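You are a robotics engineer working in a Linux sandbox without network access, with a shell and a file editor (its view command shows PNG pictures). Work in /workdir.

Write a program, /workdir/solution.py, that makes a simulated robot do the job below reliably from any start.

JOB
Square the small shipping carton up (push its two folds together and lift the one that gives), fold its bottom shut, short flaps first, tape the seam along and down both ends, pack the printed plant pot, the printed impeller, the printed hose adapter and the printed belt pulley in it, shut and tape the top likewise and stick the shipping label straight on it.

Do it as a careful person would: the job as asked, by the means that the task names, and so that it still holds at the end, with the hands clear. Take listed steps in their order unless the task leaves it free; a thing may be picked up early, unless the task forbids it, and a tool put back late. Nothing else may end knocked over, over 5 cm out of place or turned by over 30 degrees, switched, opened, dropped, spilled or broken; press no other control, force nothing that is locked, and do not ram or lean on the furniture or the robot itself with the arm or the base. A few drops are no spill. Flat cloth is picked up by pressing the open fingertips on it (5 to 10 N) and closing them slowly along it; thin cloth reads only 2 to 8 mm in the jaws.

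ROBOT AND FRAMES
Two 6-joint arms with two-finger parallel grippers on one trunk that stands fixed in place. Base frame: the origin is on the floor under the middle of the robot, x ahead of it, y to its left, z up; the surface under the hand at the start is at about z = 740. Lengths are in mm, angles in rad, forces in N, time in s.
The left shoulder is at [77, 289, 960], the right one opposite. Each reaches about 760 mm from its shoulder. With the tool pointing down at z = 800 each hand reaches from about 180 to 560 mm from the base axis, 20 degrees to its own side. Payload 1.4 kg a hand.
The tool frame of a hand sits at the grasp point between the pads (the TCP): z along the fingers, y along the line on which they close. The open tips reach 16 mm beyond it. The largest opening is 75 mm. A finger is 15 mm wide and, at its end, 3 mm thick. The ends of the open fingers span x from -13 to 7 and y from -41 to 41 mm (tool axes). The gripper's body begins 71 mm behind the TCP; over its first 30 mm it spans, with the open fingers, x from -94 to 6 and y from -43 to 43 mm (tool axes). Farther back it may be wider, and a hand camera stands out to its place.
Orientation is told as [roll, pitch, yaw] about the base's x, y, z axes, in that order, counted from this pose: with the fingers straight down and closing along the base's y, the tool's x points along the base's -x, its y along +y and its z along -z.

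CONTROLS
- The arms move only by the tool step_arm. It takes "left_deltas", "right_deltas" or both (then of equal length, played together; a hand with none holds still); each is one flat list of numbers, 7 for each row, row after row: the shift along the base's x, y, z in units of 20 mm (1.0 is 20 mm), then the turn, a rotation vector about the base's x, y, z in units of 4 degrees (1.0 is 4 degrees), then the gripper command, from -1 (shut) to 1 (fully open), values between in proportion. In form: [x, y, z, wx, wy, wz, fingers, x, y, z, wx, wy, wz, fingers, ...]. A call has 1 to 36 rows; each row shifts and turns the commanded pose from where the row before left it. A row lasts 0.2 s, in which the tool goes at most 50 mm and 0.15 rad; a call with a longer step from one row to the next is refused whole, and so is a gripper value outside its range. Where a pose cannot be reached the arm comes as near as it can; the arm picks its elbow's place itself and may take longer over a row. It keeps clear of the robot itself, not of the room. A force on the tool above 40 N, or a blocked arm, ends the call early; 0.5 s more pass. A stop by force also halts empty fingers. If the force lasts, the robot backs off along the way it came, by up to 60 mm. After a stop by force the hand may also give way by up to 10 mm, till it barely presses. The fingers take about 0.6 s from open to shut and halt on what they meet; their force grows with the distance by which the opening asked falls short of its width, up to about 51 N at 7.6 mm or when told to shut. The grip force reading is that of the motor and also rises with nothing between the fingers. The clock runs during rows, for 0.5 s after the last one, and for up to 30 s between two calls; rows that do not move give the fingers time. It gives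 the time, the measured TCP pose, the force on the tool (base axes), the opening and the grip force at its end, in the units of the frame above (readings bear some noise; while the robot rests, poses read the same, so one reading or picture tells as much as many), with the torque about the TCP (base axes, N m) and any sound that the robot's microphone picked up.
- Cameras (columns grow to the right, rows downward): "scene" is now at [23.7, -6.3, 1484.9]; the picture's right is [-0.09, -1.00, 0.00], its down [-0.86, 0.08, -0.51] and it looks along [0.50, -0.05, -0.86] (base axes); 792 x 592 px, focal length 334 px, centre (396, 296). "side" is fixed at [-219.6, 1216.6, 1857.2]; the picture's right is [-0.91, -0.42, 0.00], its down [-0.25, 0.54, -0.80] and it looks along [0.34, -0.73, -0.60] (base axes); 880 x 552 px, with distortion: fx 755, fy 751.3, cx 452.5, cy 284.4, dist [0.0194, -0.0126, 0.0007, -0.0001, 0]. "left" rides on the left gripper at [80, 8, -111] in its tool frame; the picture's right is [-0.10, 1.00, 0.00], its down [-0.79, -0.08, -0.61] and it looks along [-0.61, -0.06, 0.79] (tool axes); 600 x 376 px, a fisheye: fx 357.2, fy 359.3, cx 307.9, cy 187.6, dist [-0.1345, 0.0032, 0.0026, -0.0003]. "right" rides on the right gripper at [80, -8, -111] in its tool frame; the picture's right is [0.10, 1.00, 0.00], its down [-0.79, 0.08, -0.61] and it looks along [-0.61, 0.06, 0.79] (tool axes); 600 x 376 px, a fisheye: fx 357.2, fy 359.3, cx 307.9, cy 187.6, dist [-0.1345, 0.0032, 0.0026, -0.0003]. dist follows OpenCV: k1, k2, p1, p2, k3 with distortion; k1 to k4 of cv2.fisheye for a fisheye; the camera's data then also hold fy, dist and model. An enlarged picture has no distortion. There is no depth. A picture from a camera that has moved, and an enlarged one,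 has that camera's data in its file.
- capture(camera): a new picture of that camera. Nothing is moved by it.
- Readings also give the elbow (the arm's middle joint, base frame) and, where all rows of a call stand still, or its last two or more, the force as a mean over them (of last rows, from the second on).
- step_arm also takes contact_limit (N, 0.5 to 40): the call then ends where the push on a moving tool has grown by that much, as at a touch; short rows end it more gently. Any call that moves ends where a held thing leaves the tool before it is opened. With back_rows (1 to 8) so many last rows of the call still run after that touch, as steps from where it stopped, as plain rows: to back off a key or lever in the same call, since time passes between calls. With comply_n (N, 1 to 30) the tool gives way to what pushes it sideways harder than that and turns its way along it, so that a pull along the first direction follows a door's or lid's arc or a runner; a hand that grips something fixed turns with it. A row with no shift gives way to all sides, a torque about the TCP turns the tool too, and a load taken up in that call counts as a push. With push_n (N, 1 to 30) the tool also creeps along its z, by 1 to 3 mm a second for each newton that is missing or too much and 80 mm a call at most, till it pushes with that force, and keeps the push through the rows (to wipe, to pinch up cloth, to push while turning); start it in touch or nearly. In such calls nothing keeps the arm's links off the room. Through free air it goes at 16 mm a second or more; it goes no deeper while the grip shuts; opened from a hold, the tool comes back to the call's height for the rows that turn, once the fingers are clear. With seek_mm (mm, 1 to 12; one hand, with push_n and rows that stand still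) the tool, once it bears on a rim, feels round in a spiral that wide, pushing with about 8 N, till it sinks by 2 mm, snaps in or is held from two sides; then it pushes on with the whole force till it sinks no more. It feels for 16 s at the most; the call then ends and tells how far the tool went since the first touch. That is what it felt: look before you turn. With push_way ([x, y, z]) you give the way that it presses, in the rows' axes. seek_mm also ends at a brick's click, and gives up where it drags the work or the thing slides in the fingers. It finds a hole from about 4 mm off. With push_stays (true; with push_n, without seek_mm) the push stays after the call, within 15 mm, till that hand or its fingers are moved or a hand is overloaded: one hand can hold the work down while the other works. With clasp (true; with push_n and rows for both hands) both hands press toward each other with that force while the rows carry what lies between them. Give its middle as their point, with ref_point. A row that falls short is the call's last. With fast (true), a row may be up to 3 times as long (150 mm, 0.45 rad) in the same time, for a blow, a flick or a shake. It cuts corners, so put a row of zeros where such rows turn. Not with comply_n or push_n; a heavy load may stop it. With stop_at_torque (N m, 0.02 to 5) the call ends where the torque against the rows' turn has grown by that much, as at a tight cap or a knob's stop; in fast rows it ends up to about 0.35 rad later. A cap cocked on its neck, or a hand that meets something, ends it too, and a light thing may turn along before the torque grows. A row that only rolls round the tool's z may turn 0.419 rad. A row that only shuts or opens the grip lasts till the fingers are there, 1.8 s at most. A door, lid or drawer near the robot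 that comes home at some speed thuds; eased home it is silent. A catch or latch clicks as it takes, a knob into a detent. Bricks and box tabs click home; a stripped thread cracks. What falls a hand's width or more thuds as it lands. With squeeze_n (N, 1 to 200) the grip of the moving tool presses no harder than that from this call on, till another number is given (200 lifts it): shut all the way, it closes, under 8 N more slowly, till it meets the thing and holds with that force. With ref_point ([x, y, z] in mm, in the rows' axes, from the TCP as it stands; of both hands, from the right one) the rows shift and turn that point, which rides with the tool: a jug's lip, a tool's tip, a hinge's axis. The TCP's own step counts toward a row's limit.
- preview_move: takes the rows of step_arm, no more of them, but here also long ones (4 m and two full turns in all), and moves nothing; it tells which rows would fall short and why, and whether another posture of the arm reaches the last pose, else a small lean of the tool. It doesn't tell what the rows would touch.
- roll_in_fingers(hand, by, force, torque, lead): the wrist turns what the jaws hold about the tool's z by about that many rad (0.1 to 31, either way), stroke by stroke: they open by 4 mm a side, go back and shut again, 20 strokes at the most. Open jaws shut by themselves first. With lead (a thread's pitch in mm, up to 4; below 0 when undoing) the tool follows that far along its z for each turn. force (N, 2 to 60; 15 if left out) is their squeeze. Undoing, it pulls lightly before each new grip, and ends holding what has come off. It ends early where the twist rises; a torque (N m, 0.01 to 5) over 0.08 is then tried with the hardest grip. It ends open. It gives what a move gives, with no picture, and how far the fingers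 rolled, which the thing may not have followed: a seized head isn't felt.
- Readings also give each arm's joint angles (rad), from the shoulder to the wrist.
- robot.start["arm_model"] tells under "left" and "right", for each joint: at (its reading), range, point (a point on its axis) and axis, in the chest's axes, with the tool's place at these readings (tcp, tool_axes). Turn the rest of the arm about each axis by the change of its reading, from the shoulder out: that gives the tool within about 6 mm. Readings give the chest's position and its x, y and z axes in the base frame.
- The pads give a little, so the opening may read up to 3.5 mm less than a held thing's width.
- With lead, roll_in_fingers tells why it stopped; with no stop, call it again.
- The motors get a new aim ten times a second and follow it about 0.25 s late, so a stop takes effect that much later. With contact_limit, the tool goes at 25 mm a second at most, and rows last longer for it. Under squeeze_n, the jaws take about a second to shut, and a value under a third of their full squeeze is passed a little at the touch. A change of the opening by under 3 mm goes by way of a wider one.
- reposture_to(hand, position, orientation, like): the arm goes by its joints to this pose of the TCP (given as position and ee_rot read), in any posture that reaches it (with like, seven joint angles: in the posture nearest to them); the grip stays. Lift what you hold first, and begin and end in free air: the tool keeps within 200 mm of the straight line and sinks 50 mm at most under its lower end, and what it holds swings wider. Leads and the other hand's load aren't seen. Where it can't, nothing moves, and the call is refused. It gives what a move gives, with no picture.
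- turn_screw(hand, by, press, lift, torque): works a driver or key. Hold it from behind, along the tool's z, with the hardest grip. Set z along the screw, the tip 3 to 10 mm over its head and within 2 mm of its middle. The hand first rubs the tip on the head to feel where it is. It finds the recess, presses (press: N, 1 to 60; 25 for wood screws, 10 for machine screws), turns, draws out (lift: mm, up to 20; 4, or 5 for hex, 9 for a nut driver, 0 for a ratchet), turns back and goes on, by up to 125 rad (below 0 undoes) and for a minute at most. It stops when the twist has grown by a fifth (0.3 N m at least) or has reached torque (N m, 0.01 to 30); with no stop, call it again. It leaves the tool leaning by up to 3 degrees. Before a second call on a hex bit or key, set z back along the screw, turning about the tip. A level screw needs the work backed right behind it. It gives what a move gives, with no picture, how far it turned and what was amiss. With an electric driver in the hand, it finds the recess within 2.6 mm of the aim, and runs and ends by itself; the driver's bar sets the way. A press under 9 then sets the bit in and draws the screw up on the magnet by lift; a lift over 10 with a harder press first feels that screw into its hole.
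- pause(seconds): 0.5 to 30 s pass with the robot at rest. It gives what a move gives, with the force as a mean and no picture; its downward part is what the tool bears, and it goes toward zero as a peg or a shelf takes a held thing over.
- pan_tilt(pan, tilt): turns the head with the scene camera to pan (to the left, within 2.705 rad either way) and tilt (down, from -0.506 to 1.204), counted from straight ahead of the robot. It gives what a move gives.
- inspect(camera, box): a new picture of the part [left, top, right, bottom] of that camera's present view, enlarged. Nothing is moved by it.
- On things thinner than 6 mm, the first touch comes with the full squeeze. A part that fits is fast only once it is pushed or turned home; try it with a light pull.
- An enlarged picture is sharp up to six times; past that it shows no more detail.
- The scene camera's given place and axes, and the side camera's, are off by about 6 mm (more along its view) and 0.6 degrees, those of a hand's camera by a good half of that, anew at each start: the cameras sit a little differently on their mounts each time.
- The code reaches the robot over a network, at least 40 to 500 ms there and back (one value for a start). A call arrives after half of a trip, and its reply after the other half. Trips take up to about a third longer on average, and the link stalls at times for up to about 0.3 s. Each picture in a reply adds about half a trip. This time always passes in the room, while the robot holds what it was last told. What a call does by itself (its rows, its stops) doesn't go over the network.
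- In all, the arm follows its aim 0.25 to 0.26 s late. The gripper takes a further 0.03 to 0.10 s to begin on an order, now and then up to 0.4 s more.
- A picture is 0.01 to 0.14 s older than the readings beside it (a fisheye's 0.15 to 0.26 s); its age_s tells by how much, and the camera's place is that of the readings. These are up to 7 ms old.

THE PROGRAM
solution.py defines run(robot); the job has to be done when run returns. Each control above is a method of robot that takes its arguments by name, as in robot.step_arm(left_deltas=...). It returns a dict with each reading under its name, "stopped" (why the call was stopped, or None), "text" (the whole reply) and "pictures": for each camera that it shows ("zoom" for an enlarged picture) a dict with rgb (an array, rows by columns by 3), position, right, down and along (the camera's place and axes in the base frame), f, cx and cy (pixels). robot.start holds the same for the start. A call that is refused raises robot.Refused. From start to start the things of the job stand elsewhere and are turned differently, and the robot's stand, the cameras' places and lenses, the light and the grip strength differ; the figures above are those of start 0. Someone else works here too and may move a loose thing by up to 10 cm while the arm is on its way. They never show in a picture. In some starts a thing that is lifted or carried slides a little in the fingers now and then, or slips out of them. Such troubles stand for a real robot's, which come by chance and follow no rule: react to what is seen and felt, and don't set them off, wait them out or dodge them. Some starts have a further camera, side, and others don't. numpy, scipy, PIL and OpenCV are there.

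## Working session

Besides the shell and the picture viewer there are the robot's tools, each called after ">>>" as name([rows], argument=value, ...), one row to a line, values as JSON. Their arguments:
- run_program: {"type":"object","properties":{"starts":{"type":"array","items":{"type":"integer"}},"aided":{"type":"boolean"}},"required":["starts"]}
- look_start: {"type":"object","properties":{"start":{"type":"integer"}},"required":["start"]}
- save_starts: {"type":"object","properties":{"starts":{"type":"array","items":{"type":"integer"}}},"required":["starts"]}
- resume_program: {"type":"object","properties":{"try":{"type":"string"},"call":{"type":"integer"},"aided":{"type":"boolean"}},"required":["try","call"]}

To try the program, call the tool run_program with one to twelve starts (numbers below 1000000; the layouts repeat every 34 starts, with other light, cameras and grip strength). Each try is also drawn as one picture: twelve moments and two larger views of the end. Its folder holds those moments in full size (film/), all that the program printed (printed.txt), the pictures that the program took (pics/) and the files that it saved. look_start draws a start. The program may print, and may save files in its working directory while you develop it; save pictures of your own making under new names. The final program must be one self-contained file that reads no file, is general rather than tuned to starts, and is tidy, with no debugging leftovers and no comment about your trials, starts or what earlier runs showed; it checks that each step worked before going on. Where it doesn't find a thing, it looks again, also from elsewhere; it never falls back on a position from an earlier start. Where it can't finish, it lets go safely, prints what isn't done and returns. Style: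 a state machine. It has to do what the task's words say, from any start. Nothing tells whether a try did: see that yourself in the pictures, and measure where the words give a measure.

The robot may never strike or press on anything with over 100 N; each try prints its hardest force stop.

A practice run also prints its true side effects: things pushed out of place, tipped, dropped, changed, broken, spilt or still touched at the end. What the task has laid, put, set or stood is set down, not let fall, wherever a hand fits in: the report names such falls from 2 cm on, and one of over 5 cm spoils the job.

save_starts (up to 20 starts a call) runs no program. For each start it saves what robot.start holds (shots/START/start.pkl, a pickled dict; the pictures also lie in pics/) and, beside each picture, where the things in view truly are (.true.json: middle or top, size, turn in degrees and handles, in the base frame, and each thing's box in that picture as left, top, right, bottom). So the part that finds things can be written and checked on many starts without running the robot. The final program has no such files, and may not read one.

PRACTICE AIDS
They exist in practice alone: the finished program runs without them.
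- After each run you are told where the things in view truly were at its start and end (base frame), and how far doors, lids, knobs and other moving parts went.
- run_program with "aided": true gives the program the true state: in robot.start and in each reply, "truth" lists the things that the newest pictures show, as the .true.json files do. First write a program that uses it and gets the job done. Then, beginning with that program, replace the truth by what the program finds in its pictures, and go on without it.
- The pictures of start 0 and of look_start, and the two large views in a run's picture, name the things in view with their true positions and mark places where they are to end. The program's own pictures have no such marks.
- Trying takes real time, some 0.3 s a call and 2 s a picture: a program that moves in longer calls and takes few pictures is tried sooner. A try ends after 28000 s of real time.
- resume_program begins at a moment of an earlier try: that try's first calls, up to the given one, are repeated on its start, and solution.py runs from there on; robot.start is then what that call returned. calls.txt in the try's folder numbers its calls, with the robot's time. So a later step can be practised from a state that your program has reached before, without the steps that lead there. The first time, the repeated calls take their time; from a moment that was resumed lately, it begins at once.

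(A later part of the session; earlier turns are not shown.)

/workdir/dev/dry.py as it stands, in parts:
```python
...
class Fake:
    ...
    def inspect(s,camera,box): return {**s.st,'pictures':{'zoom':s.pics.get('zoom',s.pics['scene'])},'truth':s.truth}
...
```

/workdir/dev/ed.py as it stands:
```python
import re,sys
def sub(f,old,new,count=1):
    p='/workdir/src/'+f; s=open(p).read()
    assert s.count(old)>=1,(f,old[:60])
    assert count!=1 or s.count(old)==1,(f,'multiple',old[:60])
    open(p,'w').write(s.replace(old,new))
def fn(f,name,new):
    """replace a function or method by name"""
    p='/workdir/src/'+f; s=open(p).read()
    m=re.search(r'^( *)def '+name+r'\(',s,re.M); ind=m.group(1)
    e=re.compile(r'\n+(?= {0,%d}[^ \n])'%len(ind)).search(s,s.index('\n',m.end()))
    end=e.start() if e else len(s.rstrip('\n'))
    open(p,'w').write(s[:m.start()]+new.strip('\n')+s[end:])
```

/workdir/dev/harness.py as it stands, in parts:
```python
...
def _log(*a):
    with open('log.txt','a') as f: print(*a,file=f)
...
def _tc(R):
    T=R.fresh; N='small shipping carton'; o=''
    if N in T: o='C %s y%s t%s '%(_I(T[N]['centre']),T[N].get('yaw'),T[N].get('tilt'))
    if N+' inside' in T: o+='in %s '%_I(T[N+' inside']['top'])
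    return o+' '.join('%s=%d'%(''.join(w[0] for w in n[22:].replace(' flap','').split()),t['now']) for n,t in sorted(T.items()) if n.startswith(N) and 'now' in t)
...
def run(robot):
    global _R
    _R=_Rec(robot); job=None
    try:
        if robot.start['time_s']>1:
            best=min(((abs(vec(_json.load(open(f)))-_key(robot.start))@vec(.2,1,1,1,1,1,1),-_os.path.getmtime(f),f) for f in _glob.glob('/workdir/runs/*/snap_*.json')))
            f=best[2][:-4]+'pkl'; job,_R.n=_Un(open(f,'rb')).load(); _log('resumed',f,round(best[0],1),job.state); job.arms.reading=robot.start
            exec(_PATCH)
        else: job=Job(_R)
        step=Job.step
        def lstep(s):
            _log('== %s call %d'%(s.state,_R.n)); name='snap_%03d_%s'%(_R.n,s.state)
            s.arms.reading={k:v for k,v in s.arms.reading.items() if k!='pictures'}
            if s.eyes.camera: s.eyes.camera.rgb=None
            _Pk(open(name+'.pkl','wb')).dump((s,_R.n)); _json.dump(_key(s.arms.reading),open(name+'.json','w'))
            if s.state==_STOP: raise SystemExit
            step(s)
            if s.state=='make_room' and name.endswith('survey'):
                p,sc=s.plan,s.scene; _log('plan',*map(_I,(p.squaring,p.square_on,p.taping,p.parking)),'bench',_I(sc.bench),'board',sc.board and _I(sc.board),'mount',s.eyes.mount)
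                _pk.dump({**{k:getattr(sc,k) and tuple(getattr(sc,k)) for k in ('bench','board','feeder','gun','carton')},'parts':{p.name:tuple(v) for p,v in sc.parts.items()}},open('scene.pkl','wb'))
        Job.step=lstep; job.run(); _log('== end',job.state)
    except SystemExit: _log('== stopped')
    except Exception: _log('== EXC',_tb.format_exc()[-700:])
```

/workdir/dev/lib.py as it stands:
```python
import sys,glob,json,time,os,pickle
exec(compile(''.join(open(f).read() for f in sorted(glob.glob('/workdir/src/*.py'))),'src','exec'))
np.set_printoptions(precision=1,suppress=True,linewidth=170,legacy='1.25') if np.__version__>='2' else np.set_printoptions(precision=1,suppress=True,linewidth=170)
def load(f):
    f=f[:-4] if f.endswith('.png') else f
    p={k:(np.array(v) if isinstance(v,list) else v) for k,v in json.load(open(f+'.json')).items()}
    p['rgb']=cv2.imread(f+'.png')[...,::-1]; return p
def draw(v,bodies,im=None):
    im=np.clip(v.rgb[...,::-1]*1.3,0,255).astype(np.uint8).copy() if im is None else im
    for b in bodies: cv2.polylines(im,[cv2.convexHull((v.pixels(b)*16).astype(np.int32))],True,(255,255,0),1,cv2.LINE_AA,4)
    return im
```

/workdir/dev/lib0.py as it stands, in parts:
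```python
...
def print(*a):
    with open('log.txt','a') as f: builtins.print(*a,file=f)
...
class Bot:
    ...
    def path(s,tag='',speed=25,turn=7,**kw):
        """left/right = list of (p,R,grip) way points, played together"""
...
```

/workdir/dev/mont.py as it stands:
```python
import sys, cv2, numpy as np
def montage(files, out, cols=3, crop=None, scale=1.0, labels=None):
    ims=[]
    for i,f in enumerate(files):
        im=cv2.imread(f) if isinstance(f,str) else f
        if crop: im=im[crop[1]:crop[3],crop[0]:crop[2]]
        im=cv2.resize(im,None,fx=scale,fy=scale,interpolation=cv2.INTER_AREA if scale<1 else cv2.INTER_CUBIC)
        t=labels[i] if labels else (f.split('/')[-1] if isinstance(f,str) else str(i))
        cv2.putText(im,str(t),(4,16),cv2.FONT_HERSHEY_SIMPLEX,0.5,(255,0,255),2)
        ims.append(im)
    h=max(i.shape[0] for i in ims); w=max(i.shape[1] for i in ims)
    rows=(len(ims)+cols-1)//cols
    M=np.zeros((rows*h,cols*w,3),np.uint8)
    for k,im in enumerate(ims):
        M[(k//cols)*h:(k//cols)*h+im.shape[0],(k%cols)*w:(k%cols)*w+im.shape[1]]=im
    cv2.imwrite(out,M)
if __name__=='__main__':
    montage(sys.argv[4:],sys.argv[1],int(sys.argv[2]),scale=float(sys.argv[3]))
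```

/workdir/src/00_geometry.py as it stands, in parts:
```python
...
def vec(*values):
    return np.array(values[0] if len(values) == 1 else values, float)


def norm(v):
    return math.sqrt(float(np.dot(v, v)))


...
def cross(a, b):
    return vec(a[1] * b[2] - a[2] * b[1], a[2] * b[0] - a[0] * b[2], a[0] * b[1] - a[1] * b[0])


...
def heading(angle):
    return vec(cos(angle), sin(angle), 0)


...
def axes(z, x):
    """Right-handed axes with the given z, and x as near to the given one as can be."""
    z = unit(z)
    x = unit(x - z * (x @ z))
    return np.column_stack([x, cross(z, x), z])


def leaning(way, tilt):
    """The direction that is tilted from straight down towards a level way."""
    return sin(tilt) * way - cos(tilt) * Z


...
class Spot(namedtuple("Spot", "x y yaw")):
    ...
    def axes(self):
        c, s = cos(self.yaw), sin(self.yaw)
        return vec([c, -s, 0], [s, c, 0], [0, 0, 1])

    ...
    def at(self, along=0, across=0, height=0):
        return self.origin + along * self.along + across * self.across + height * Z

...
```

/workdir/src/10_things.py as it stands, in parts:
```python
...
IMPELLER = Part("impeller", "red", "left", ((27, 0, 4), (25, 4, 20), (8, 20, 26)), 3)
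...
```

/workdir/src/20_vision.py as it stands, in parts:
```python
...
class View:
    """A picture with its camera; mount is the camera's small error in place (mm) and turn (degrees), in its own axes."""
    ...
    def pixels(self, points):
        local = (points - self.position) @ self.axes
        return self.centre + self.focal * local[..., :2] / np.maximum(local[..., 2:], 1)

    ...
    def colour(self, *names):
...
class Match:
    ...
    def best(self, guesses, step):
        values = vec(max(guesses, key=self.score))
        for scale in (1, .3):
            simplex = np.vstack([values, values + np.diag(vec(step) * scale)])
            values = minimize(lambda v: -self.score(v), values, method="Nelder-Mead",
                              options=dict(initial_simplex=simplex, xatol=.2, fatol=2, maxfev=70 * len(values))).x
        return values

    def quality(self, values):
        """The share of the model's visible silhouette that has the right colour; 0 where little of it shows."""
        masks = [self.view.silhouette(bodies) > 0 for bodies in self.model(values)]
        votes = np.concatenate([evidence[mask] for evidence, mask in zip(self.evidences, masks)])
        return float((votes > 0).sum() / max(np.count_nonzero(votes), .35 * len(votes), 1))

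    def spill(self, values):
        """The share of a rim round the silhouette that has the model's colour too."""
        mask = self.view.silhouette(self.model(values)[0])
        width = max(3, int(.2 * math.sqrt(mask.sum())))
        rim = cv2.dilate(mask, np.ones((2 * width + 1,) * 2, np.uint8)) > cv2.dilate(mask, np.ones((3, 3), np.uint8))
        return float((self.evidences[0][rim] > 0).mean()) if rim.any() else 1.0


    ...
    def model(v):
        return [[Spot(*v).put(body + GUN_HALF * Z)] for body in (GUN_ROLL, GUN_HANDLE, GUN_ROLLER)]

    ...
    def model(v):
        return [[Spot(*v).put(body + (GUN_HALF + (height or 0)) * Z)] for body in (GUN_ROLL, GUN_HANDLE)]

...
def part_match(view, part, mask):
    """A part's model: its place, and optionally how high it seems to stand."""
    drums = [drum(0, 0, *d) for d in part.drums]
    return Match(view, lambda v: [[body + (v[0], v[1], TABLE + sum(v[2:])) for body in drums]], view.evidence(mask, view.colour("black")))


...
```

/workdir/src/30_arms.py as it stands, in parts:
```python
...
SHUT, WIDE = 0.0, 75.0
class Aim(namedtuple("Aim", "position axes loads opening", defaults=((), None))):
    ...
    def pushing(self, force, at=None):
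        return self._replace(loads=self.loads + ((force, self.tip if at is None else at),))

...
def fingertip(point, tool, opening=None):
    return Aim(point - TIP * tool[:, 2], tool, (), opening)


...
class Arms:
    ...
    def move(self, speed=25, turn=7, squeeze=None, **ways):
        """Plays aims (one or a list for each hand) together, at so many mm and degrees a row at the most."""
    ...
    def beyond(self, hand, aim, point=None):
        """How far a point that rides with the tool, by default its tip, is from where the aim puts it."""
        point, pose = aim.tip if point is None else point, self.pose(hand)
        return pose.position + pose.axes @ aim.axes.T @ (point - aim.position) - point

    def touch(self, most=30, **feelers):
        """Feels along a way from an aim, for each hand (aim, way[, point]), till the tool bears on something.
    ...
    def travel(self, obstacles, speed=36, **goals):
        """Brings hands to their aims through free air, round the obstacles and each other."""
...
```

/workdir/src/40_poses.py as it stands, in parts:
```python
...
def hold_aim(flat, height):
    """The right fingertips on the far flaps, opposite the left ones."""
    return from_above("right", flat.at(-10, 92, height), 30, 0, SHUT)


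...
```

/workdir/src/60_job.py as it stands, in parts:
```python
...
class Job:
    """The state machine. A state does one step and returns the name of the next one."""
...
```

>>> run_program(starts=[0,22,13], aided=true)

```text
start 0: the program ran to its end; ended at 134 s after 78 calls; force stops 0; side effects: none; picture: runs/043_start0/film.png
truly, at the start (base frame, mm): small shipping carton middle [407.0, -21.0, 742.0], turned -72.0 degrees; printed plant pot middle [387.0, 366.0, 764.0], turned 66.0 degrees; small shipping carton inside top [364.0, -34.0, 818.0], turned -72.0 degrees; printed impeller middle [389.0, 205.0, 753.0], turned 149.0 degrees; printed hose adapter middle [301.0, -304.0, 759.0], turned -127.0 degrees; printed belt pulley middle [286.0, -426.0, 751.0], turned -105.0 degrees; shipping label middle [524.0, 278.0, 815.0], turned -57.0 degrees; small shipping carton back bottom flap middle [368.0, -191.0, 751.0], turned to 0.0 degrees (shut 90.0, open 0.0); small shipping carton front bottom flap middle [322.0, -48.0, 742.0], turned to 0.0 degrees (shut 90.0, open 0.0); small shipping carton left bottom flap middle [315.0, -13.0, 748.0], turned to 0.0 degrees (shut 90.0, open 0.0); small shipping carton back wall middle [453.0, -163.0, 751.0], turned to 178.0 degrees (shut 90.0, open 0.0); small shipping carton left wall middle [396.0, 13.0, 748.0], turned to 2.0 degrees (shut 90.0, open 0.0); small shipping carton left top flap middle [477.0, 39.0, 748.0], turned to 0.0 degrees (shut 90.0, open 0.0); small shipping carton back top flap middle [537.0, -136.0, 751.0], turned to 0.0 degrees (shut 90.0, open 0.0); small shipping carton front top flap middle [491.0, 7.0, 742.0], turned to 0.0 degrees (shut 90.0, open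 0.0); label feeder middle [546.0, 292.0, 777.0], turned -57.0 degrees
truly, at the end (base frame, mm): small shipping carton middle [441.0, -1.0, 742.0], turned -89.0 degrees; printed plant pot middle [387.0, 366.0, 764.0], turned 66.0 degrees; small shipping carton inside top [396.0, -1.0, 819.0], turned -89.0 degrees; printed impeller middle [397.0, 237.0, 753.0], turned 123.0 degrees; printed hose adapter middle [292.0, -328.0, 759.0], turned -133.0 degrees; printed belt pulley middle [286.0, -426.0, 751.0], turned -105.0 degrees; shipping label middle [524.0, 278.0, 815.0], turned -57.0 degrees
truly, parts that move: small shipping carton back bottom flap turns from 90 (shut) to 0 (open) degrees: 0 at the start, 0 to 0 on the way, 0 at the end; small shipping carton front bottom flap turns from 90 (shut) to 0 (open) degrees: 0 at the start, 0 to 0 on the way, -0 at the end; small shipping carton left bottom flap turns from 90 (shut) to 0 (open) degrees: 0 at the start, 0 to 0.5 on the way, 0.4 at the end; small shipping carton back wall turns from 90 (shut) to 0 (open) degrees: 178 at the start, 178 to 178 on the way, 178 at the end; small shipping carton left wall turns from 90 (shut) to 0 (open) degrees: 2 at the start, 2 to 2 on the way, 2 at the end; small shipping carton left top flap turns from 90 (shut) to 0 (open) degrees: 0 at the start, 0 to 0.4 on the way, 0.4 at the end; small shipping carton back top flap turns from 90 (shut) to 0 (open) degrees: 0 at the start, 0 to 0 on the way, 0 at the end; small shipping carton front top flap turns from 90 (shut) to 0 (open) degrees: 0 at the start, 0 to 0.1 on the way, -0 at the end

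start 22: the program ran to its end; ended at 161 s after 84 calls; force stops 0; side effects: none; picture: runs/043_start22/film.png
truly, at the start (base frame, mm): small shipping carton middle [461.0, 41.0, 742.0], turned -66.0 degrees; printed plant pot middle [586.0, 282.0, 764.0], turned -90.0 degrees; small shipping carton inside top [421.0, 23.0, 818.0], turned -66.0 degrees; printed impeller middle [455.0, 256.0, 753.0], turned -103.0 degrees; printed hose adapter middle [480.0, -288.0, 759.0], turned -179.0 degrees; printed belt pulley middle [510.0, -374.0, 751.0], turned -4.0 degrees; shipping label middle [714.0, 262.0, 815.0], turned -10.0 degrees; small shipping carton back bottom flap middle [442.0, -132.0, 751.0], turned to 0.0 degrees (shut 90.0, open 0.0); cooling duct middle [455.0, 532.0, 750.0], turned -90.0 degrees; steel thumb nut middle [450.0, 650.0, 749.0], turned -90.0 degrees; small shipping carton front bottom flap middle [380.0, 5.0, 742.0], turned to 0.0 degrees (shut 90.0, open 0.0); small shipping carton left bottom flap middle [370.0, 39.0, 748.0], turned to 0.0 degrees (shut 90.0, open 0.0); small shipping carton back wall middle [523.0, -95.0, 751.0], turned to 178.0 degrees (shut 90.0, open 0.0); silicone heater cover middle [540.0, 520.0, 751.0], turned -90.0 degrees; small shipping carton left wall middle [447.0, 74.0, 748.0], turned to 2.0 degrees (shut 90.0, open 0.0); clogged nozzle middle [620.0, 534.0, 764.0], turned -90.0 degrees
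truly, at the end (base frame, mm): small shipping carton middle [487.0, 3.0, 742.0], turned -89.0 degrees; printed plant pot middle [521.0, 309.0, 764.0], turned -87.0 degrees; small shipping carton inside top [442.0, 2.0, 819.0], turned -89.0 degrees; printed impeller middle [455.0, 256.0, 753.0], turned -103.0 degrees; printed hose adapter middle [498.0, -470.0, 759.0], turned -157.0 degrees; printed belt pulley middle [510.0, -374.0, 751.0], turned -4.0 degrees; shipping label middle [714.0, 262.0, 815.0], turned -10.0 degrees
truly, parts that move: small shipping carton back bottom flap turns from 90 (shut) to 0 (open) degrees: 0 at the start, 0 to 0 on the way, 0 at the end; small shipping carton front bottom flap turns from 90 (shut) to 0 (open) degrees: 0 at the start, -0.1 to 0.1 on the way, -0 at the end; small shipping carton left bottom flap turns from 90 (shut) to 0 (open) degrees: 0 at the start, 0 to 0.5 on the way, 0.4 at the end; small shipping carton back wall turns from 90 (shut) to 0 (open) degrees: 178 at the start, 178 to 178 on the way, 178 at the end; small shipping carton left wall turns from 90 (shut) to 0 (open) degrees: 2 at the start, 2 to 2 on the way, 2 at the end; small shipping carton back top flap turns from 90 (shut) to 0 (open) degrees: 0 at the start, 0 to 0 on the way, 0 at the end; small shipping carton front top flap turns from 90 (shut) to 0 (open) degrees: 0 at the start, 0 to 0 on the way, 0 at the end; small shipping carton left top flap turns from 90 (shut) to 0 (open) degrees: 0 at the start, 0 to 0.4 on the way, 0.4 at the end

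start 13: the program ran to its end; ended at 50 s after 20 calls; force stops 0; side effects: none; picture: runs/043_start13/film.png
truly, at the start (base frame, mm): small shipping carton middle [438.0, 21.0, 742.0], turned -80.0 degrees; printed plant pot middle [398.0, 216.0, 764.0], turned 60.0 degrees; small shipping carton inside top [394.0, 13.0, 818.0], turned -80.0 degrees; printed impeller middle [641.0, -32.0, 753.0], turned -125.0 degrees; printed hose adapter middle [408.0, -299.0, 759.0], turned -51.0 degrees; printed belt pulley middle [387.0, -452.0, 751.0], turned 40.0 degrees; shipping label middle [581.0, 215.0, 815.0], turned -23.0 degrees; small shipping carton back bottom flap middle [377.0, -143.0, 751.0], turned to 0.0 degrees (shut 90.0, open 0.0); small shipping carton back wall middle [464.0, -127.0, 751.0], turned to 178.0 degrees (shut 90.0, open 0.0); cooling duct middle [405.0, 432.0, 750.0], turned -90.0 degrees; steel thumb nut middle [400.0, 550.0, 749.0], turned -90.0 degrees; small shipping carton front bottom flap middle [351.0, 5.0, 742.0], turned to 0.0 degrees (shut 90.0, open 0.0); small shipping carton back top flap middle [552.0, -112.0, 751.0], turned to 0.0 degrees (shut 90.0, open 0.0); small shipping carton left bottom flap middle [348.0, 40.0, 748.0], turned to 0.0 degrees (shut 90.0, open 0.0); silicone heater cover middle [490.0, 420.0, 751.0], turned -90.0 degrees; small shipping carton left wall middle [432.0, 55.0, 748.0], turned to 2.0 degrees (shut 90.0, open 0.0)
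truly, at the end (base frame, mm): small shipping carton middle [438.0, 21.0, 742.0], turned -80.0 degrees; printed plant pot middle [398.0, 216.0, 764.0], turned 60.0 degrees; small shipping carton inside top [394.0, 13.0, 818.0], turned -80.0 degrees; printed impeller middle [641.0, -32.0, 753.0], turned -125.0 degrees; printed hose adapter middle [408.0, -299.0, 759.0], turned -51.0 degrees; printed belt pulley middle [387.0, -452.0, 751.0], turned 40.0 degrees; shipping label middle [581.0, 215.0, 815.0], turned -23.0 degrees
truly, parts that move: small shipping carton back bottom flap turns from 90 (shut) to 0 (open) degrees: 0 at the start, 0 to 0 on the way, 0 at the end; small shipping carton back wall turns from 90 (shut) to 0 (open) degrees: 178 at the start, 178 to 178 on the way, 178 at the end; small shipping carton front bottom flap turns from 90 (shut) to 0 (open) degrees: 0 at the start, 0 to 0 on the way, 0 at the end; small shipping carton back top flap turns from 90 (shut) to 0 (open) degrees: 0 at the start, 0 to 0 on the way, 0 at the end; small shipping carton left bottom flap turns from 90 (shut) to 0 (open) degrees: 0 at the start, 0 to 0 on the way, 0 at the end; small shipping carton left wall turns from 90 (shut) to 0 (open) degrees: 2 at the start, 2 to 2 on the way, 2 at the end; small shipping carton front top flap turns from 90 (shut) to 0 (open) degrees: 0 at the start, 0 to 0 on the way, 0 at the end; small shipping carton left top flap turns from 90 (shut) to 0 (open) degrees: 0 at the start, 0 to 0 on the way, 0 at the end
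```

```bash
cd /workdir; ./lg 043 start0 '== square'; ./lg 043 start22 '== square'; ./lg 043 start13 '== make_room'
```

```text
=== /workdir/runs/043_start0
== square call 52
#53 78s square:206 tra |l 330,-25,786 e0,-1,1 F0,0,1 w0.0
#54 83s square:206 tra |r 530,-12,791 e1,-2,6 F-6,-5,1 w0.0
   > fit_carton #55 430,1,93 [] q0.96 | C 435,-1,742 y-89.0 t0 in 390,-1,818 bb=0 bt=0 bw=178 fb=0 ft=0 lb=0 lt=0 lw=2
#56 85s square:210 tou |l 336,-28,755 e6,-3,16 F-3,2,8 w0.0 |r 533,-9,747 e4,1,8 F-2,-2,2 w0.0
#57 86s square:210 tou |l 336,-28,755 e6,-3,11 F-2,2,4 w0.0 |r 533,-9,747 e4,1,10 F0,-1,3 w0.0
#58 90s square:212 squ |l 294,-24,763 e2,1,-4 F2,-2,0 w0.0 |r 532,-10,746 e3,0,-1 F2,1,7 w0.0
#59 91s square:214 squ |l 295,-27,757 e1,-1,2 F0,0,2 w0.0
#60 93s square:216 squ |l 315,-25,754 e-16,0,1 F-10,8,7 w0.0
   > view #61 C 443,-3,742 y-89.0 t0 in 398,-4,818 bb=0 bt=0 bw=178 fb=0 ft=0 lb=0 lt=0 lw=2
#62 95s square:214 squ |l 293,-23,753 e0,2,-4 F1,-2,-1 w0.0
#63 98s square:216 squ |l 331,-24,762 e0,0,1 F-3,5,-1 w0.0
   > view #64 C 443,-3,742 y-89.0 t0 in 398,-4,819 bb=0 bt=0 bw=178 fb=0 ft=0 lb=0 lt=0 lw=2
#65 99s square:220 tou |l 331,-24,755 e2,1,9 F-2,2,6 w0.0
#66 102s square:221 squ |l 328,-25,753 e-1,0,-2 F-1,0,8 w0.0
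#67 105s square:222 squ |r 419,-285,780 e0,-1,0 F3,1,0 w0.0
#68 108s square:223 tou |r 420,-283,739 e2,-3,6 F1,-1,6 w0.0
#69 109s square:223 tou |r 420,-283,739 e2,-3,10 F0,-1,6 w0.0
#70 110s square:224 squ |r 417,-280,740 e-1,-2,-2 F4,-2,-2 w0.0
#71 112s square:225 squ |r 416,-262,742 e-2,3,1 F6,-3,-1 w0.0
#72 116s square:230 squ |r 414,-193,843 e-3,6,0 F-1,-1,-2 w0.0
   > view #73 C 443,-3,742 y-89.0 t0 in 398,-3,818 bb=0 bt=0 bw=178 fb=0 ft=0 lb=0 lt=0 lw=2
#74 122s square:232 squ |r 417,-28,852 e5,-5,17 F0,-9,6 w0.0
#75 125s square:233 squ |r 417,-169,860 e2,11,4 F-3,0,0 w0.0
#76 127s square:235 squ |l 288,-27,783 e0,-1,-3 F1,-4,-2 w0.0 |r 416,-208,904 e0,1,-4 F0,1,-1 w0.0
#77 133s square:237 tra |l 394,299,1219 e0,-1,-1 F1,-1,1 w0.0 |r 395,-298,1220 e1,2,0 F0,0,0 w0.0
   > fit_carton #78 442,0,91 [2.2] q0.97 | C 441,-1,742 y-89.0 t0 in 396,-1,819 
== EXC Traceback (most recent call last):
<run_path>.Trouble: the carton did not stay square

=== /workdir/runs/043_start22
== square call 61
#62 107s square:206 tra |l 380,-18,787 e1,0,2 F1,-1,2 w0.0
#63 112s square:206 tra |r 580,-7,787 e1,-1,2 F-14,-8,0 w0.0
   > fit_carton #64 480,-6,92 [] q0.92 | C 484,2,742 y-90.0 t0 in 440,2,818 bb=0 bt=0 bw=178 fb=0 ft=0 lb=0 lt=0 lw=2
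#65 115s square:210 tou |l 385,-22,752 e6,-4,13 F-1,3,7 w0.0 |r 588,-3,761 e10,3,22 F5,4,6 w0.0
#66 116s square:210 tou |l 386,-21,753 e7,-3,11 F0,-4,1 w0.0 |r 588,-3,762 e9,4,11 F-8,-4,1 w0.0
#67 119s square:212 squ |l 342,-19,761 e1,-1,-4 F2,-4,-2 w0.0 |r 583,-4,760 e4,2,-2 F2,0,6 w0.0
#68 121s square:214 squ |l 345,-20,754 e2,-2,1 F1,-4,-3 w0.0
#69 123s square:216 squ |l 380,-20,753 e-1,-2,1 F-5,6,3 w0.0
   > view #70 C 488,2,742 y-89.0 t0 in 443,1,819 bb=0 bt=0 bw=178 fb=0 ft=0 lb=0 lt=0 lw=2
#71 125s square:220 tou |l 381,-22,753 e2,-4,10 F2,-2,3 w0.0
#72 128s square:221 squ |l 379,-21,751 e0,-3,-2 F1,0,9 w0.0
#73 132s square:222 squ |r 465,-279,775 e1,1,-5 F3,-1,0 w0.0
#74 134s square:223 tou |r 466,-277,740 e2,-1,7 F0,-2,4 w0.0
#75 135s square:223 tou |r 466,-277,740 e2,-1,10 F-1,-2,6 w0.0
#76 136s square:224 squ |r 465,-276,742 e2,-4,-2 F6,-1,0 w0.0
#77 138s square:225 squ |r 464,-257,743 e0,2,0 F2,-4,1 w0.0
#78 142s square:230 squ |r 462,-185,840 e-1,8,-3 F4,-1,1 w0.0
   > view #79 C 488,3,742 y-89.0 t0 in 443,2,818 bb=0 bt=0 bw=178 fb=0 ft=0 lb=0 lt=0 lw=2
#80 148s square:232 squ |r 460,-9,841 e-2,8,6 F-1,-1,1 w0.0
#81 152s square:233 squ |r 463,-162,856 e0,13,0 F3,2,1 w0.0
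#82 155s square:235 squ |l 337,-20,781 e0,-1,-2 F2,-3,-3 w0.0 |r 463,-204,902 e0,1,-6 F-2,0,-2 w0.0
#83 160s square:237 tra |l 394,298,1218 e1,-2,-2 F0,-2,-2 w0.0 |r 392,-297,1219 e-2,3,-1 F0,0,1 w0.0
   > fit_carton #84 488,-1,91 [-20.] q0.94 | C 487,3,742 y-89.0 t0 in 442,2,819 
== EXC Traceback (most recent call last):
<run_path>.Trouble: the carton did not stay square

=== /workdir/runs/043_start13
== make_room call 8
#9 18s reach_roun:120 tra |l 646,-37,811 e-2,1,2 F-17,10,1 w74.9
   > refine_part #10 impeller 651,-52,0 from 638,-31,0 | 641,-32,753 y-125.0 t0
#11 24s pick:147 tra |l 394,300,1221 e0,0,1 F3,1,5 w74.9
#13 30s reach_roun:120 tra |l 646,-36,805 e-2,1,-4 F-6,4,1 w74.9
   > refine_part #14 impeller 650,-50,0 from 638,-31,0 | 641,-32,753 y-125.0 t0
#15 36s pick:147 tra |l 395,299,1220 e1,-1,0 F2,1,-1 w74.9
#17 42s reach_roun:120 tra |l 647,-36,806 e-1,2,-3 F-2,2,0 w74.9
   > refine_part #18 impeller 651,-51,0 from 638,-31,0 | 641,-32,753 y-125.0 t0
#19 48s pick:147 tra |l 395,299,1221 e1,-1,1 F1,-1,2 w74.9
== EXC Traceback (most recent call last):
<run_path>.Trouble: the impeller was not under the hand
```

```bash
cd /workdir; cat > /tmp/e.py <<'E'
import sys; sys.path.insert(0,'/workdir/dev')
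from ed import *
fn('40_poses.py','pin_aim','''
def pin_aim(flat, across, height):
    """The left fingertips, which slip in between the near flaps and hold the lower one down."""
    way = heading(flat.yaw - 107)
    return fingertip(flat.at(-20, across, height), axes(leaning(way, 33), cross(Z, way)), SHUT)
''')
E
python3 /tmp/e.py; sed -i 's/exec(_PATCH)/globals()["job"]=job; exec(_PATCH,globals())/' dev/harness.py
cat > /tmp/p.py <<'E'
def xp(self):
    arms, flat = self.arms, self.scene.carton
    self.travel(left=pin_aim(flat, -108, 45), right=hold_aim(flat, 45))
    d = arms.touch(left=(pin_aim(flat, -108, 18), -Z), right=(hold_aim(flat, 18), -Z))
    layers, right = 18 - d["left"], 18 - d["right"]
    arms.move(8, left=[pin_aim(flat, -108, layers + 14), pin_aim(flat, -146, layers + 12)], right=[hold_aim(flat, right).pushing(-15 * Z)] * 2)
    for h in (-11,-9.5,-8,-6.5,-5,-3.5):
        _log("H",h,layers+h+740)
        arms.move(6, left=pin_aim(flat, -146, layers + h))
        arms.move(6, left=pin_aim(flat, -138, layers + h))
        e = arms.beyond("left", arms.aim["left"])[2]
        arms.move(4, left=pin_aim(flat, -114, layers + h - e))
        self.eyes.robot.inspect(camera="left",box=[230,130,390,240]); _log("   ",_tc(_R))
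        arms.move(4, left=pin_aim(flat, -108, layers + h + 14))
        self.eyes.robot.inspect(camera="left",box=[230,130,390,240]); _log("   ",_tc(_R))
        arms.move(8, left=pin_aim(flat, -150, layers + 6))
    return "done"
Job.square=xp
E
./mk done "$(cat /tmp/p.py)"; ls runs/043_start0/*.pkl
```

```text
00:29:23
runs/043_start0/scene.pkl
runs/043_start0/snap_000_survey.pkl
runs/043_start0/snap_008_make_room.pkl
runs/043_start0/snap_043_align.pkl
runs/043_start0/snap_052_square.pkl
```

>>> resume_program(try="runs/043_start0", call=52, aided=true)

```text
start 0: the program ran to its end; ended at 137 s after 47 calls; force stops 0; side effects: order box left top is still touched; picture: runs/044_start0/film.png
truly, at the start (base frame, mm): small shipping carton middle [407.0, -21.0, 742.0], turned -72.0 degrees; printed plant pot middle [387.0, 366.0, 764.0], turned 66.0 degrees; small shipping carton inside top [364.0, -34.0, 818.0], turned -72.0 degrees; printed impeller middle [389.0, 205.0, 753.0], turned 149.0 degrees; printed hose adapter middle [301.0, -304.0, 759.0], turned -127.0 degrees; printed belt pulley middle [286.0, -426.0, 751.0], turned -105.0 degrees; shipping label middle [524.0, 278.0, 815.0], turned -57.0 degrees; small shipping carton back bottom flap middle [368.0, -191.0, 751.0], turned to 0.0 degrees (shut 90.0, open 0.0); small shipping carton front bottom flap middle [322.0, -48.0, 742.0], turned to 0.0 degrees (shut 90.0, open 0.0); small shipping carton left bottom flap middle [315.0, -13.0, 748.0], turned to 0.0 degrees (shut 90.0, open 0.0); small shipping carton back wall middle [453.0, -163.0, 751.0], turned to 178.0 degrees (shut 90.0, open 0.0); small shipping carton left wall middle [396.0, 13.0, 748.0], turned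 to 2.0 degrees (shut 90.0, open 0.0); small shipping carton left top flap middle [477.0, 39.0, 748.0], turned to 0.0 degrees (shut 90.0, open 0.0); small shipping carton back top flap middle [537.0, -136.0, 751.0], turned to 0.0 degrees (shut 90.0, open 0.0); small shipping carton front top flap middle [491.0, 7.0, 742.0], turned to 0.0 degrees (shut 90.0, open 0.0); label feeder middle [546.0, 292.0, 777.0], turned -57.0 degrees
truly, at the end (base frame, mm): small shipping carton middle [441.0, -1.0, 742.0], turned -90.0 degrees; printed plant pot middle [387.0, 366.0, 764.0], turned 66.0 degrees; small shipping carton inside top [396.0, -2.0, 819.0], turned -90.0 degrees; printed impeller middle [397.0, 237.0, 753.0], turned 123.0 degrees; printed hose adapter middle [292.0, -328.0, 759.0], turned -133.0 degrees; printed belt pulley middle [286.0, -426.0, 751.0], turned -105.0 degrees; shipping label middle [524.0, 278.0, 815.0], turned -57.0 degrees; small shipping carton front top flap middle [530.0, -1.0, 742.0], turned to 0.0 degrees (shut 90.0, open 0.0); small shipping carton left top flap middle [526.0, 34.0, 748.0], turned to 0.4 degrees (shut 90.0, open 0.0); small shipping carton front bottom flap middle [352.0, -2.0, 742.0], turned to -0.0 degrees (shut 90.0, open 0.0); small shipping carton left bottom flap middle [356.0, 34.0, 749.0], turned to -1.2 degrees (shut 90.0, open 0.0); small shipping carton left wall middle [441.0, 34.0, 748.0], turned to 2.0 degrees (shut 90.0, open 0.0); small shipping carton back top flap middle [530.0, -151.0, 751.0], turned to 0.0 degrees (shut 90.0, open 0.0); small shipping carton back bottom flap middle [353.0, -152.0, 751.0], turned to 0.0 degrees (shut 90.0, open 0.0); small shipping carton back wall middle [441.0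, -151.0, 751.0], turned to 178.0 degrees (shut 90.0, open 0.0); leaflet middle [717.0, -33.0, 873.0], turned -86.0 degrees
truly, parts that move: small shipping carton back bottom flap turns from 90 (shut) to 0 (open) degrees: 0 at the start, 0 to 0 on the way, 0 at the end; small shipping carton front bottom flap turns from 90 (shut) to 0 (open) degrees: 0 at the start, -0.1 to 0 on the way, -0 at the end; small shipping carton left bottom flap turns from 90 (shut) to 0 (open) degrees: 0 at the start, -2 to 0.4 on the way, -1.2 at the end; small shipping carton back wall turns from 90 (shut) to 0 (open) degrees: 178 at the start, 178 to 178 on the way, 178 at the end; small shipping carton left wall turns from 90 (shut) to 0 (open) degrees: 2 at the start, 2 to 2 on the way, 2 at the end; small shipping carton left top flap turns from 90 (shut) to 0 (open) degrees: 0 at the start, 0 to 0.4 on the way, 0.4 at the end; small shipping carton back top flap turns from 90 (shut) to 0 (open) degrees: 0 at the start, 0 to 0 on the way, 0 at the end; small shipping carton front top flap turns from 90 (shut) to 0 (open) degrees: 0 at the start, 0 to 0.2 on the way, 0 at the end
```

```bash
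cd /workdir; ./lg 044 | sed 's/C \([^ ]*\) .*\(lb=[-0-9]*\).*/\1 \2/'; python3 dev/mont.py view/a.png 4 0.5 $(ls runs/044_start0/pics/*zoom.png | tail -12 | sed -n '1p;3p;5p;6p;7p;8p;9p;11p')
```

```text
=== /workdir/runs/044_start0
resumed /workdir/runs/043_start0/snap_052_square.pkl 0.7 square
== square call 52
#53 79s xp:-1236 tra |l 330,-25,787 e0,-1,2 F1,0,1 w0.0 |r 529,-13,789 e0,-3,4 F-2,-2,1 w0.0
#54 81s xp:-1235 tou |l 331,-26,755 e2,-2,7 F-3,6,6 w0.0 |r 532,-9,752 e3,1,4 F2,1,2 w0.0
#55 82s xp:-1235 tou |l 332,-28,755 e2,-3,10 F-1,4,6 w0.0 |r 531,-9,747 e2,1,6 F3,1,0 w0.0
#56 82s xp:-1235 tou |l 333,-27,756 e3,-3,10 F-2,2,4 w0.0 |r 531,-9,747 e2,1,9 F-2,-1,4 w0.0
#57 87s xp:-1233 xp |l 292,-26,767 e1,-1,-1 F1,0,-2 w0.0 |r 528,-13,744 e-1,-3,-3 F-2,-1,15 w0.0
H -11 744.567910980296
#58 88s xp:-1230 xp |l 291,-26,747 e-1,-1,2 F1,0,1 w0.0
#59 89s xp:-1229 xp |l 298,-24,747 e-1,1,3 F-3,4,2 w0.0
#60 91s xp:-1227 xp |l 305,-23,745 e-18,2,4 F-11,4,7 w0.0
    439,-2,742 lb=0
#62 93s xp:-1225 xp |l 310,-21,748 e-20,4,-10 F-5,-1,0 w0.0
    440,-1,742 lb=0
#64 95s xp:-1223 xp |l 288,-25,761 e0,0,-1 F0,-2,-1 w0.0
H -9.5 746.067910980296
#65 97s xp:-1230 xp |l 290,-28,749 e-1,-2,3 F0,1,1 w0.0
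#66 98s xp:-1229 xp |l 298,-24,748 e-2,1,2 F-2,1,-1 w0.0
#67 100s xp:-1227 xp |l 311,-24,747 e-13,1,3 F-8,2,6 w0.0
    441,-2,742 lb=0
#69 102s xp:-1225 xp |l 311,-24,749 e-18,0,-11 F-5,-4,-5 w0.0
    441,-2,742 lb=0
#71 104s xp:-1223 xp |l 288,-27,760 e1,-1,-2 F1,-2,-2 w0.0
H -8 747.567910980296
#72 105s xp:-1230 xp |l 291,-27,750 e-1,-1,3 F-1,2,2 w0.0
#73 106s xp:-1229 xp |l 299,-24,749 e0,1,1 F-2,2,2 w0.0
#74 108s xp:-1227 xp |l 310,-24,747 e-13,1,1 F-7,4,6 w0.0
    441,-2,742 lb=0
#76 110s xp:-1225 xp |l 311,-24,748 e-19,0,-13 F-4,0,-2 w0.0
    441,-2,742 lb=0
#78 112s xp:-1223 xp |l 286,-25,759 e-1,0,-3 F2,-2,-2 w0.0
H -6.5 749.067910980296
#79 113s xp:-1230 xp |l 289,-28,751 e-2,-3,2 F-1,-1,2 w0.0
#80 114s xp:-1229 xp |l 297,-25,751 e-2,0,2 F-1,2,0 w0.0
#81 116s xp:-1227 xp |l 310,-24,747 e-13,1,0 F-6,4,5 w0.0
    441,-1,742 lb=0
#83 118s xp:-1225 xp |l 310,-24,749 e-19,1,-14 F-5,1,-2 w0.0
    441,-1,742 lb=0
#85 120s xp:-1223 xp |l 286,-26,759 e-1,-1,-3 F0,-2,-1 w0.0
H -5 750.567910980296
#86 121s xp:-1230 xp |l 289,-28,752 e-2,-2,2 F0,0,2 w0.0
#87 122s xp:-1229 xp |l 296,-26,752 e-3,-1,1 F-1,1,1 w0.0
#88 124s xp:-1227 xp |l 310,-25,748 e-14,0,-2 F-5,2,2 w0.0
    441,-1,742 lb=0
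#90 126s xp:-1225 xp |l 310,-25,752 e-19,0,-13 F-7,4,1 w0.0
    441,-1,742 lb=-2
#92 129s xp:-1223 xp |l 286,-25,760 e-2,1,-2 F2,-3,-2 w0.0
H -3.5 752.067910980296
#93 130s xp:-1230 xp |l 290,-27,754 e-2,-2,2 F0,0,1 w0.0
#94 131s xp:-1229 xp |l 298,-25,754 e-2,0,2 F-1,1,2 w0.0
#95 133s xp:-1227 xp |l 310,-26,748 e-13,-1,-2 F-7,2,2 w0.0
    441,-1,742 lb=0
#97 135s xp:-1225 xp |l 311,-25,752 e-19,-1,-14 F-5,-1,-2 w0.0
    441,-1,742 lb=-2
#99 137s xp:-1223 xp |l 286,-26,760 e-2,0,-2 F1,-2,-1 w0.0
== end done
```

View /workdir/view/a.png

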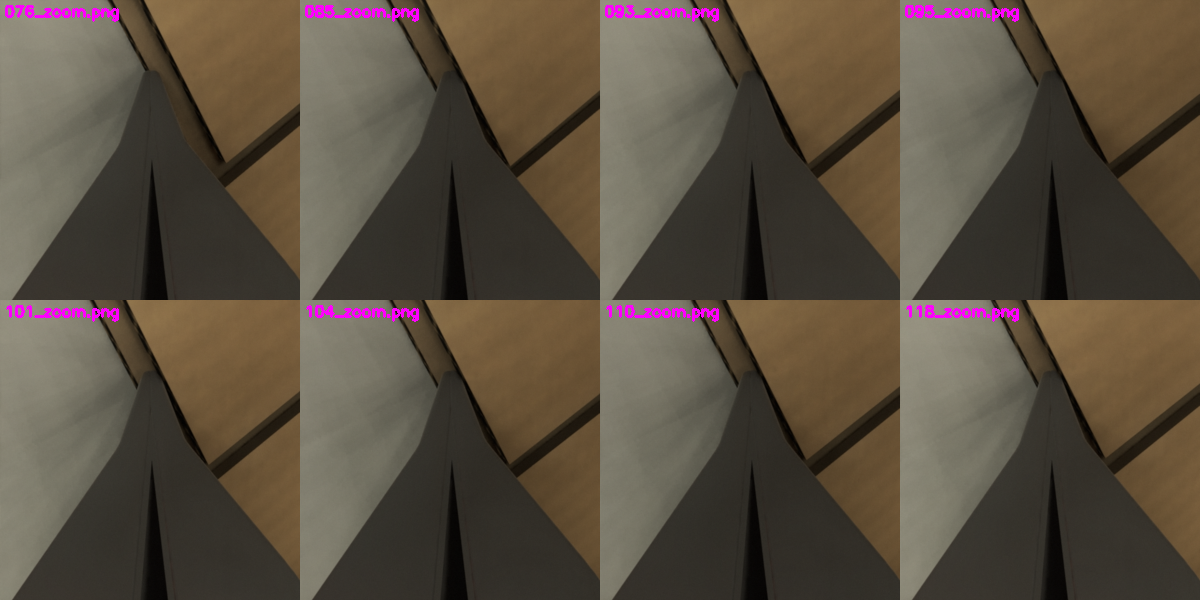

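```bash
cd /workdir; grep -h 'refine_part\|fin |' runs/043_start{0,22}/log.txt | cut -c1-150; cat > dev/t1.py <<'E'
exec(open('dev/lib.py').read())
from mont import montage
ims=[]
def hv(f):
    p=load(f); v=View(p)
    c=v.rgb[::4,::4].reshape(-1,3); pl=c[(c.min(1)>.72*c.max(1))&(c.max(1)>70)]; v.white=np.median(pl,0); return v
for f,true in (('041_start13/pics/011',(641,-32)),('043_start13/pics/011',(641,-32)),('042_start0/pics/023',(451,242)),('042_start0/pics/029',(451,242))):
    v=hv(f'runs/{f}_zoom'); part=IMPELLER
    m=part_match(v,part,v.colour(part.colour))
    val=m.best([(true[0]+x,true[1]+y,z) for x in range(-30,31,15) for y in range(-30,31,15) for z in (-8,8,24)],(6,6,6))
    print(f,val,m.quality(val),m.spill(val),v.position,norm(vec(*val[:2],753+val[2])-v.position),norm(vec(*true,753)-v.position))
    im=draw(v,m.model(val)[0]); u=v.pixels(vec(*val[:2],753+val[2])).astype(int)
    ims+=[im[u[1]-70:u[1]+70,u[0]-70:u[0]+70]]
montage(ims,'view/a.png',4,scale=2)
E
python3 dev/t1.py
```

```text
   > refine_part #10 impeller 396,197,0 from 388,206,0 | 389,205,753 y149.0 t0
   > refine_part #15 impeller 392,202,0 from 390,201,0 | 389,205,753 y149.0 t0
#18 22s pick:151 fin |l 397,201,748 e0,0,0 F1,0,0 w46.5
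#24 30s set_down:166 fin |l 404,231,748 e1,0,0 F2,0,-1 w62.5
   > refine_part #27 hose adapter 294,-304,0 from 300,-301,0 | 301,-304,759 y-127.0 t0
   > refine_part #32 hose adapter 297,-303,0 from 296,-303,0 | 301,-304,759 y-127.0 t0
#34 44s pick:151 fin |r 299,-303,746 e0,0,-1 F0,0,0 w49.2
#41 52s set_down:166 fin |r 291,-327,746 e-1,1,0 F-1,0,-1 w65.2
   > refine_part #10 hose adapter 487,-289,0 from 479,-285,0 | 480,-288,759 y-179.0 t0
   > refine_part #15 hose adapter 482,-290,0 from 483,-287,0 | 480,-288,759 y-179.0 t0
#18 25s pick:151 fin |r 486,-292,751 e0,1,-1 F0,0,0 w48.6
#24 34s set_down:166 fin |r 505,-474,752 e1,-1,0 F0,0,0 w64.6
   > refine_part #27 plant pot 587,285,0 from 589,284,0 | 586,282,764 y-90.0 t0
   > refine_part #33 plant pot 594,284,0 from 588,286,0 | 586,282,764 y-90.0 t0
#36 51s pick:151 fin |l 604,282,761 e2,0,4 F-5,1,0 w50.5
#43 61s set_down:166 fin |l 539,309,761 e2,-1,0 F0,0,-1 w66.5
041_start13/pics/011 [638.8 -38.4  28.8] 0.9518659558263519 0.026813645166095634 [573.2  93.7 798.9] 148.50080205035596 150.01379936525836
043_start13/pics/011 [648.3 -49.4  26.3] 0.9634990560100692 0.02237403928266439 [522.4  43.7 839.8] 167.89086184048844 165.3199624969713
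042_start0/pics/023 [464.  242.7  -8.5] 0.938905325443787 0.030312355747038007 [324.5 201.  870.4] 192.4709442172106 177.38661167066695
042_start0/pics/029 [454.  242.1   3.3] 0.9829634931997137 0.0006004202942059442 [322.9 200.7 809.3] 147.32985727953803 145.89376271794487
```

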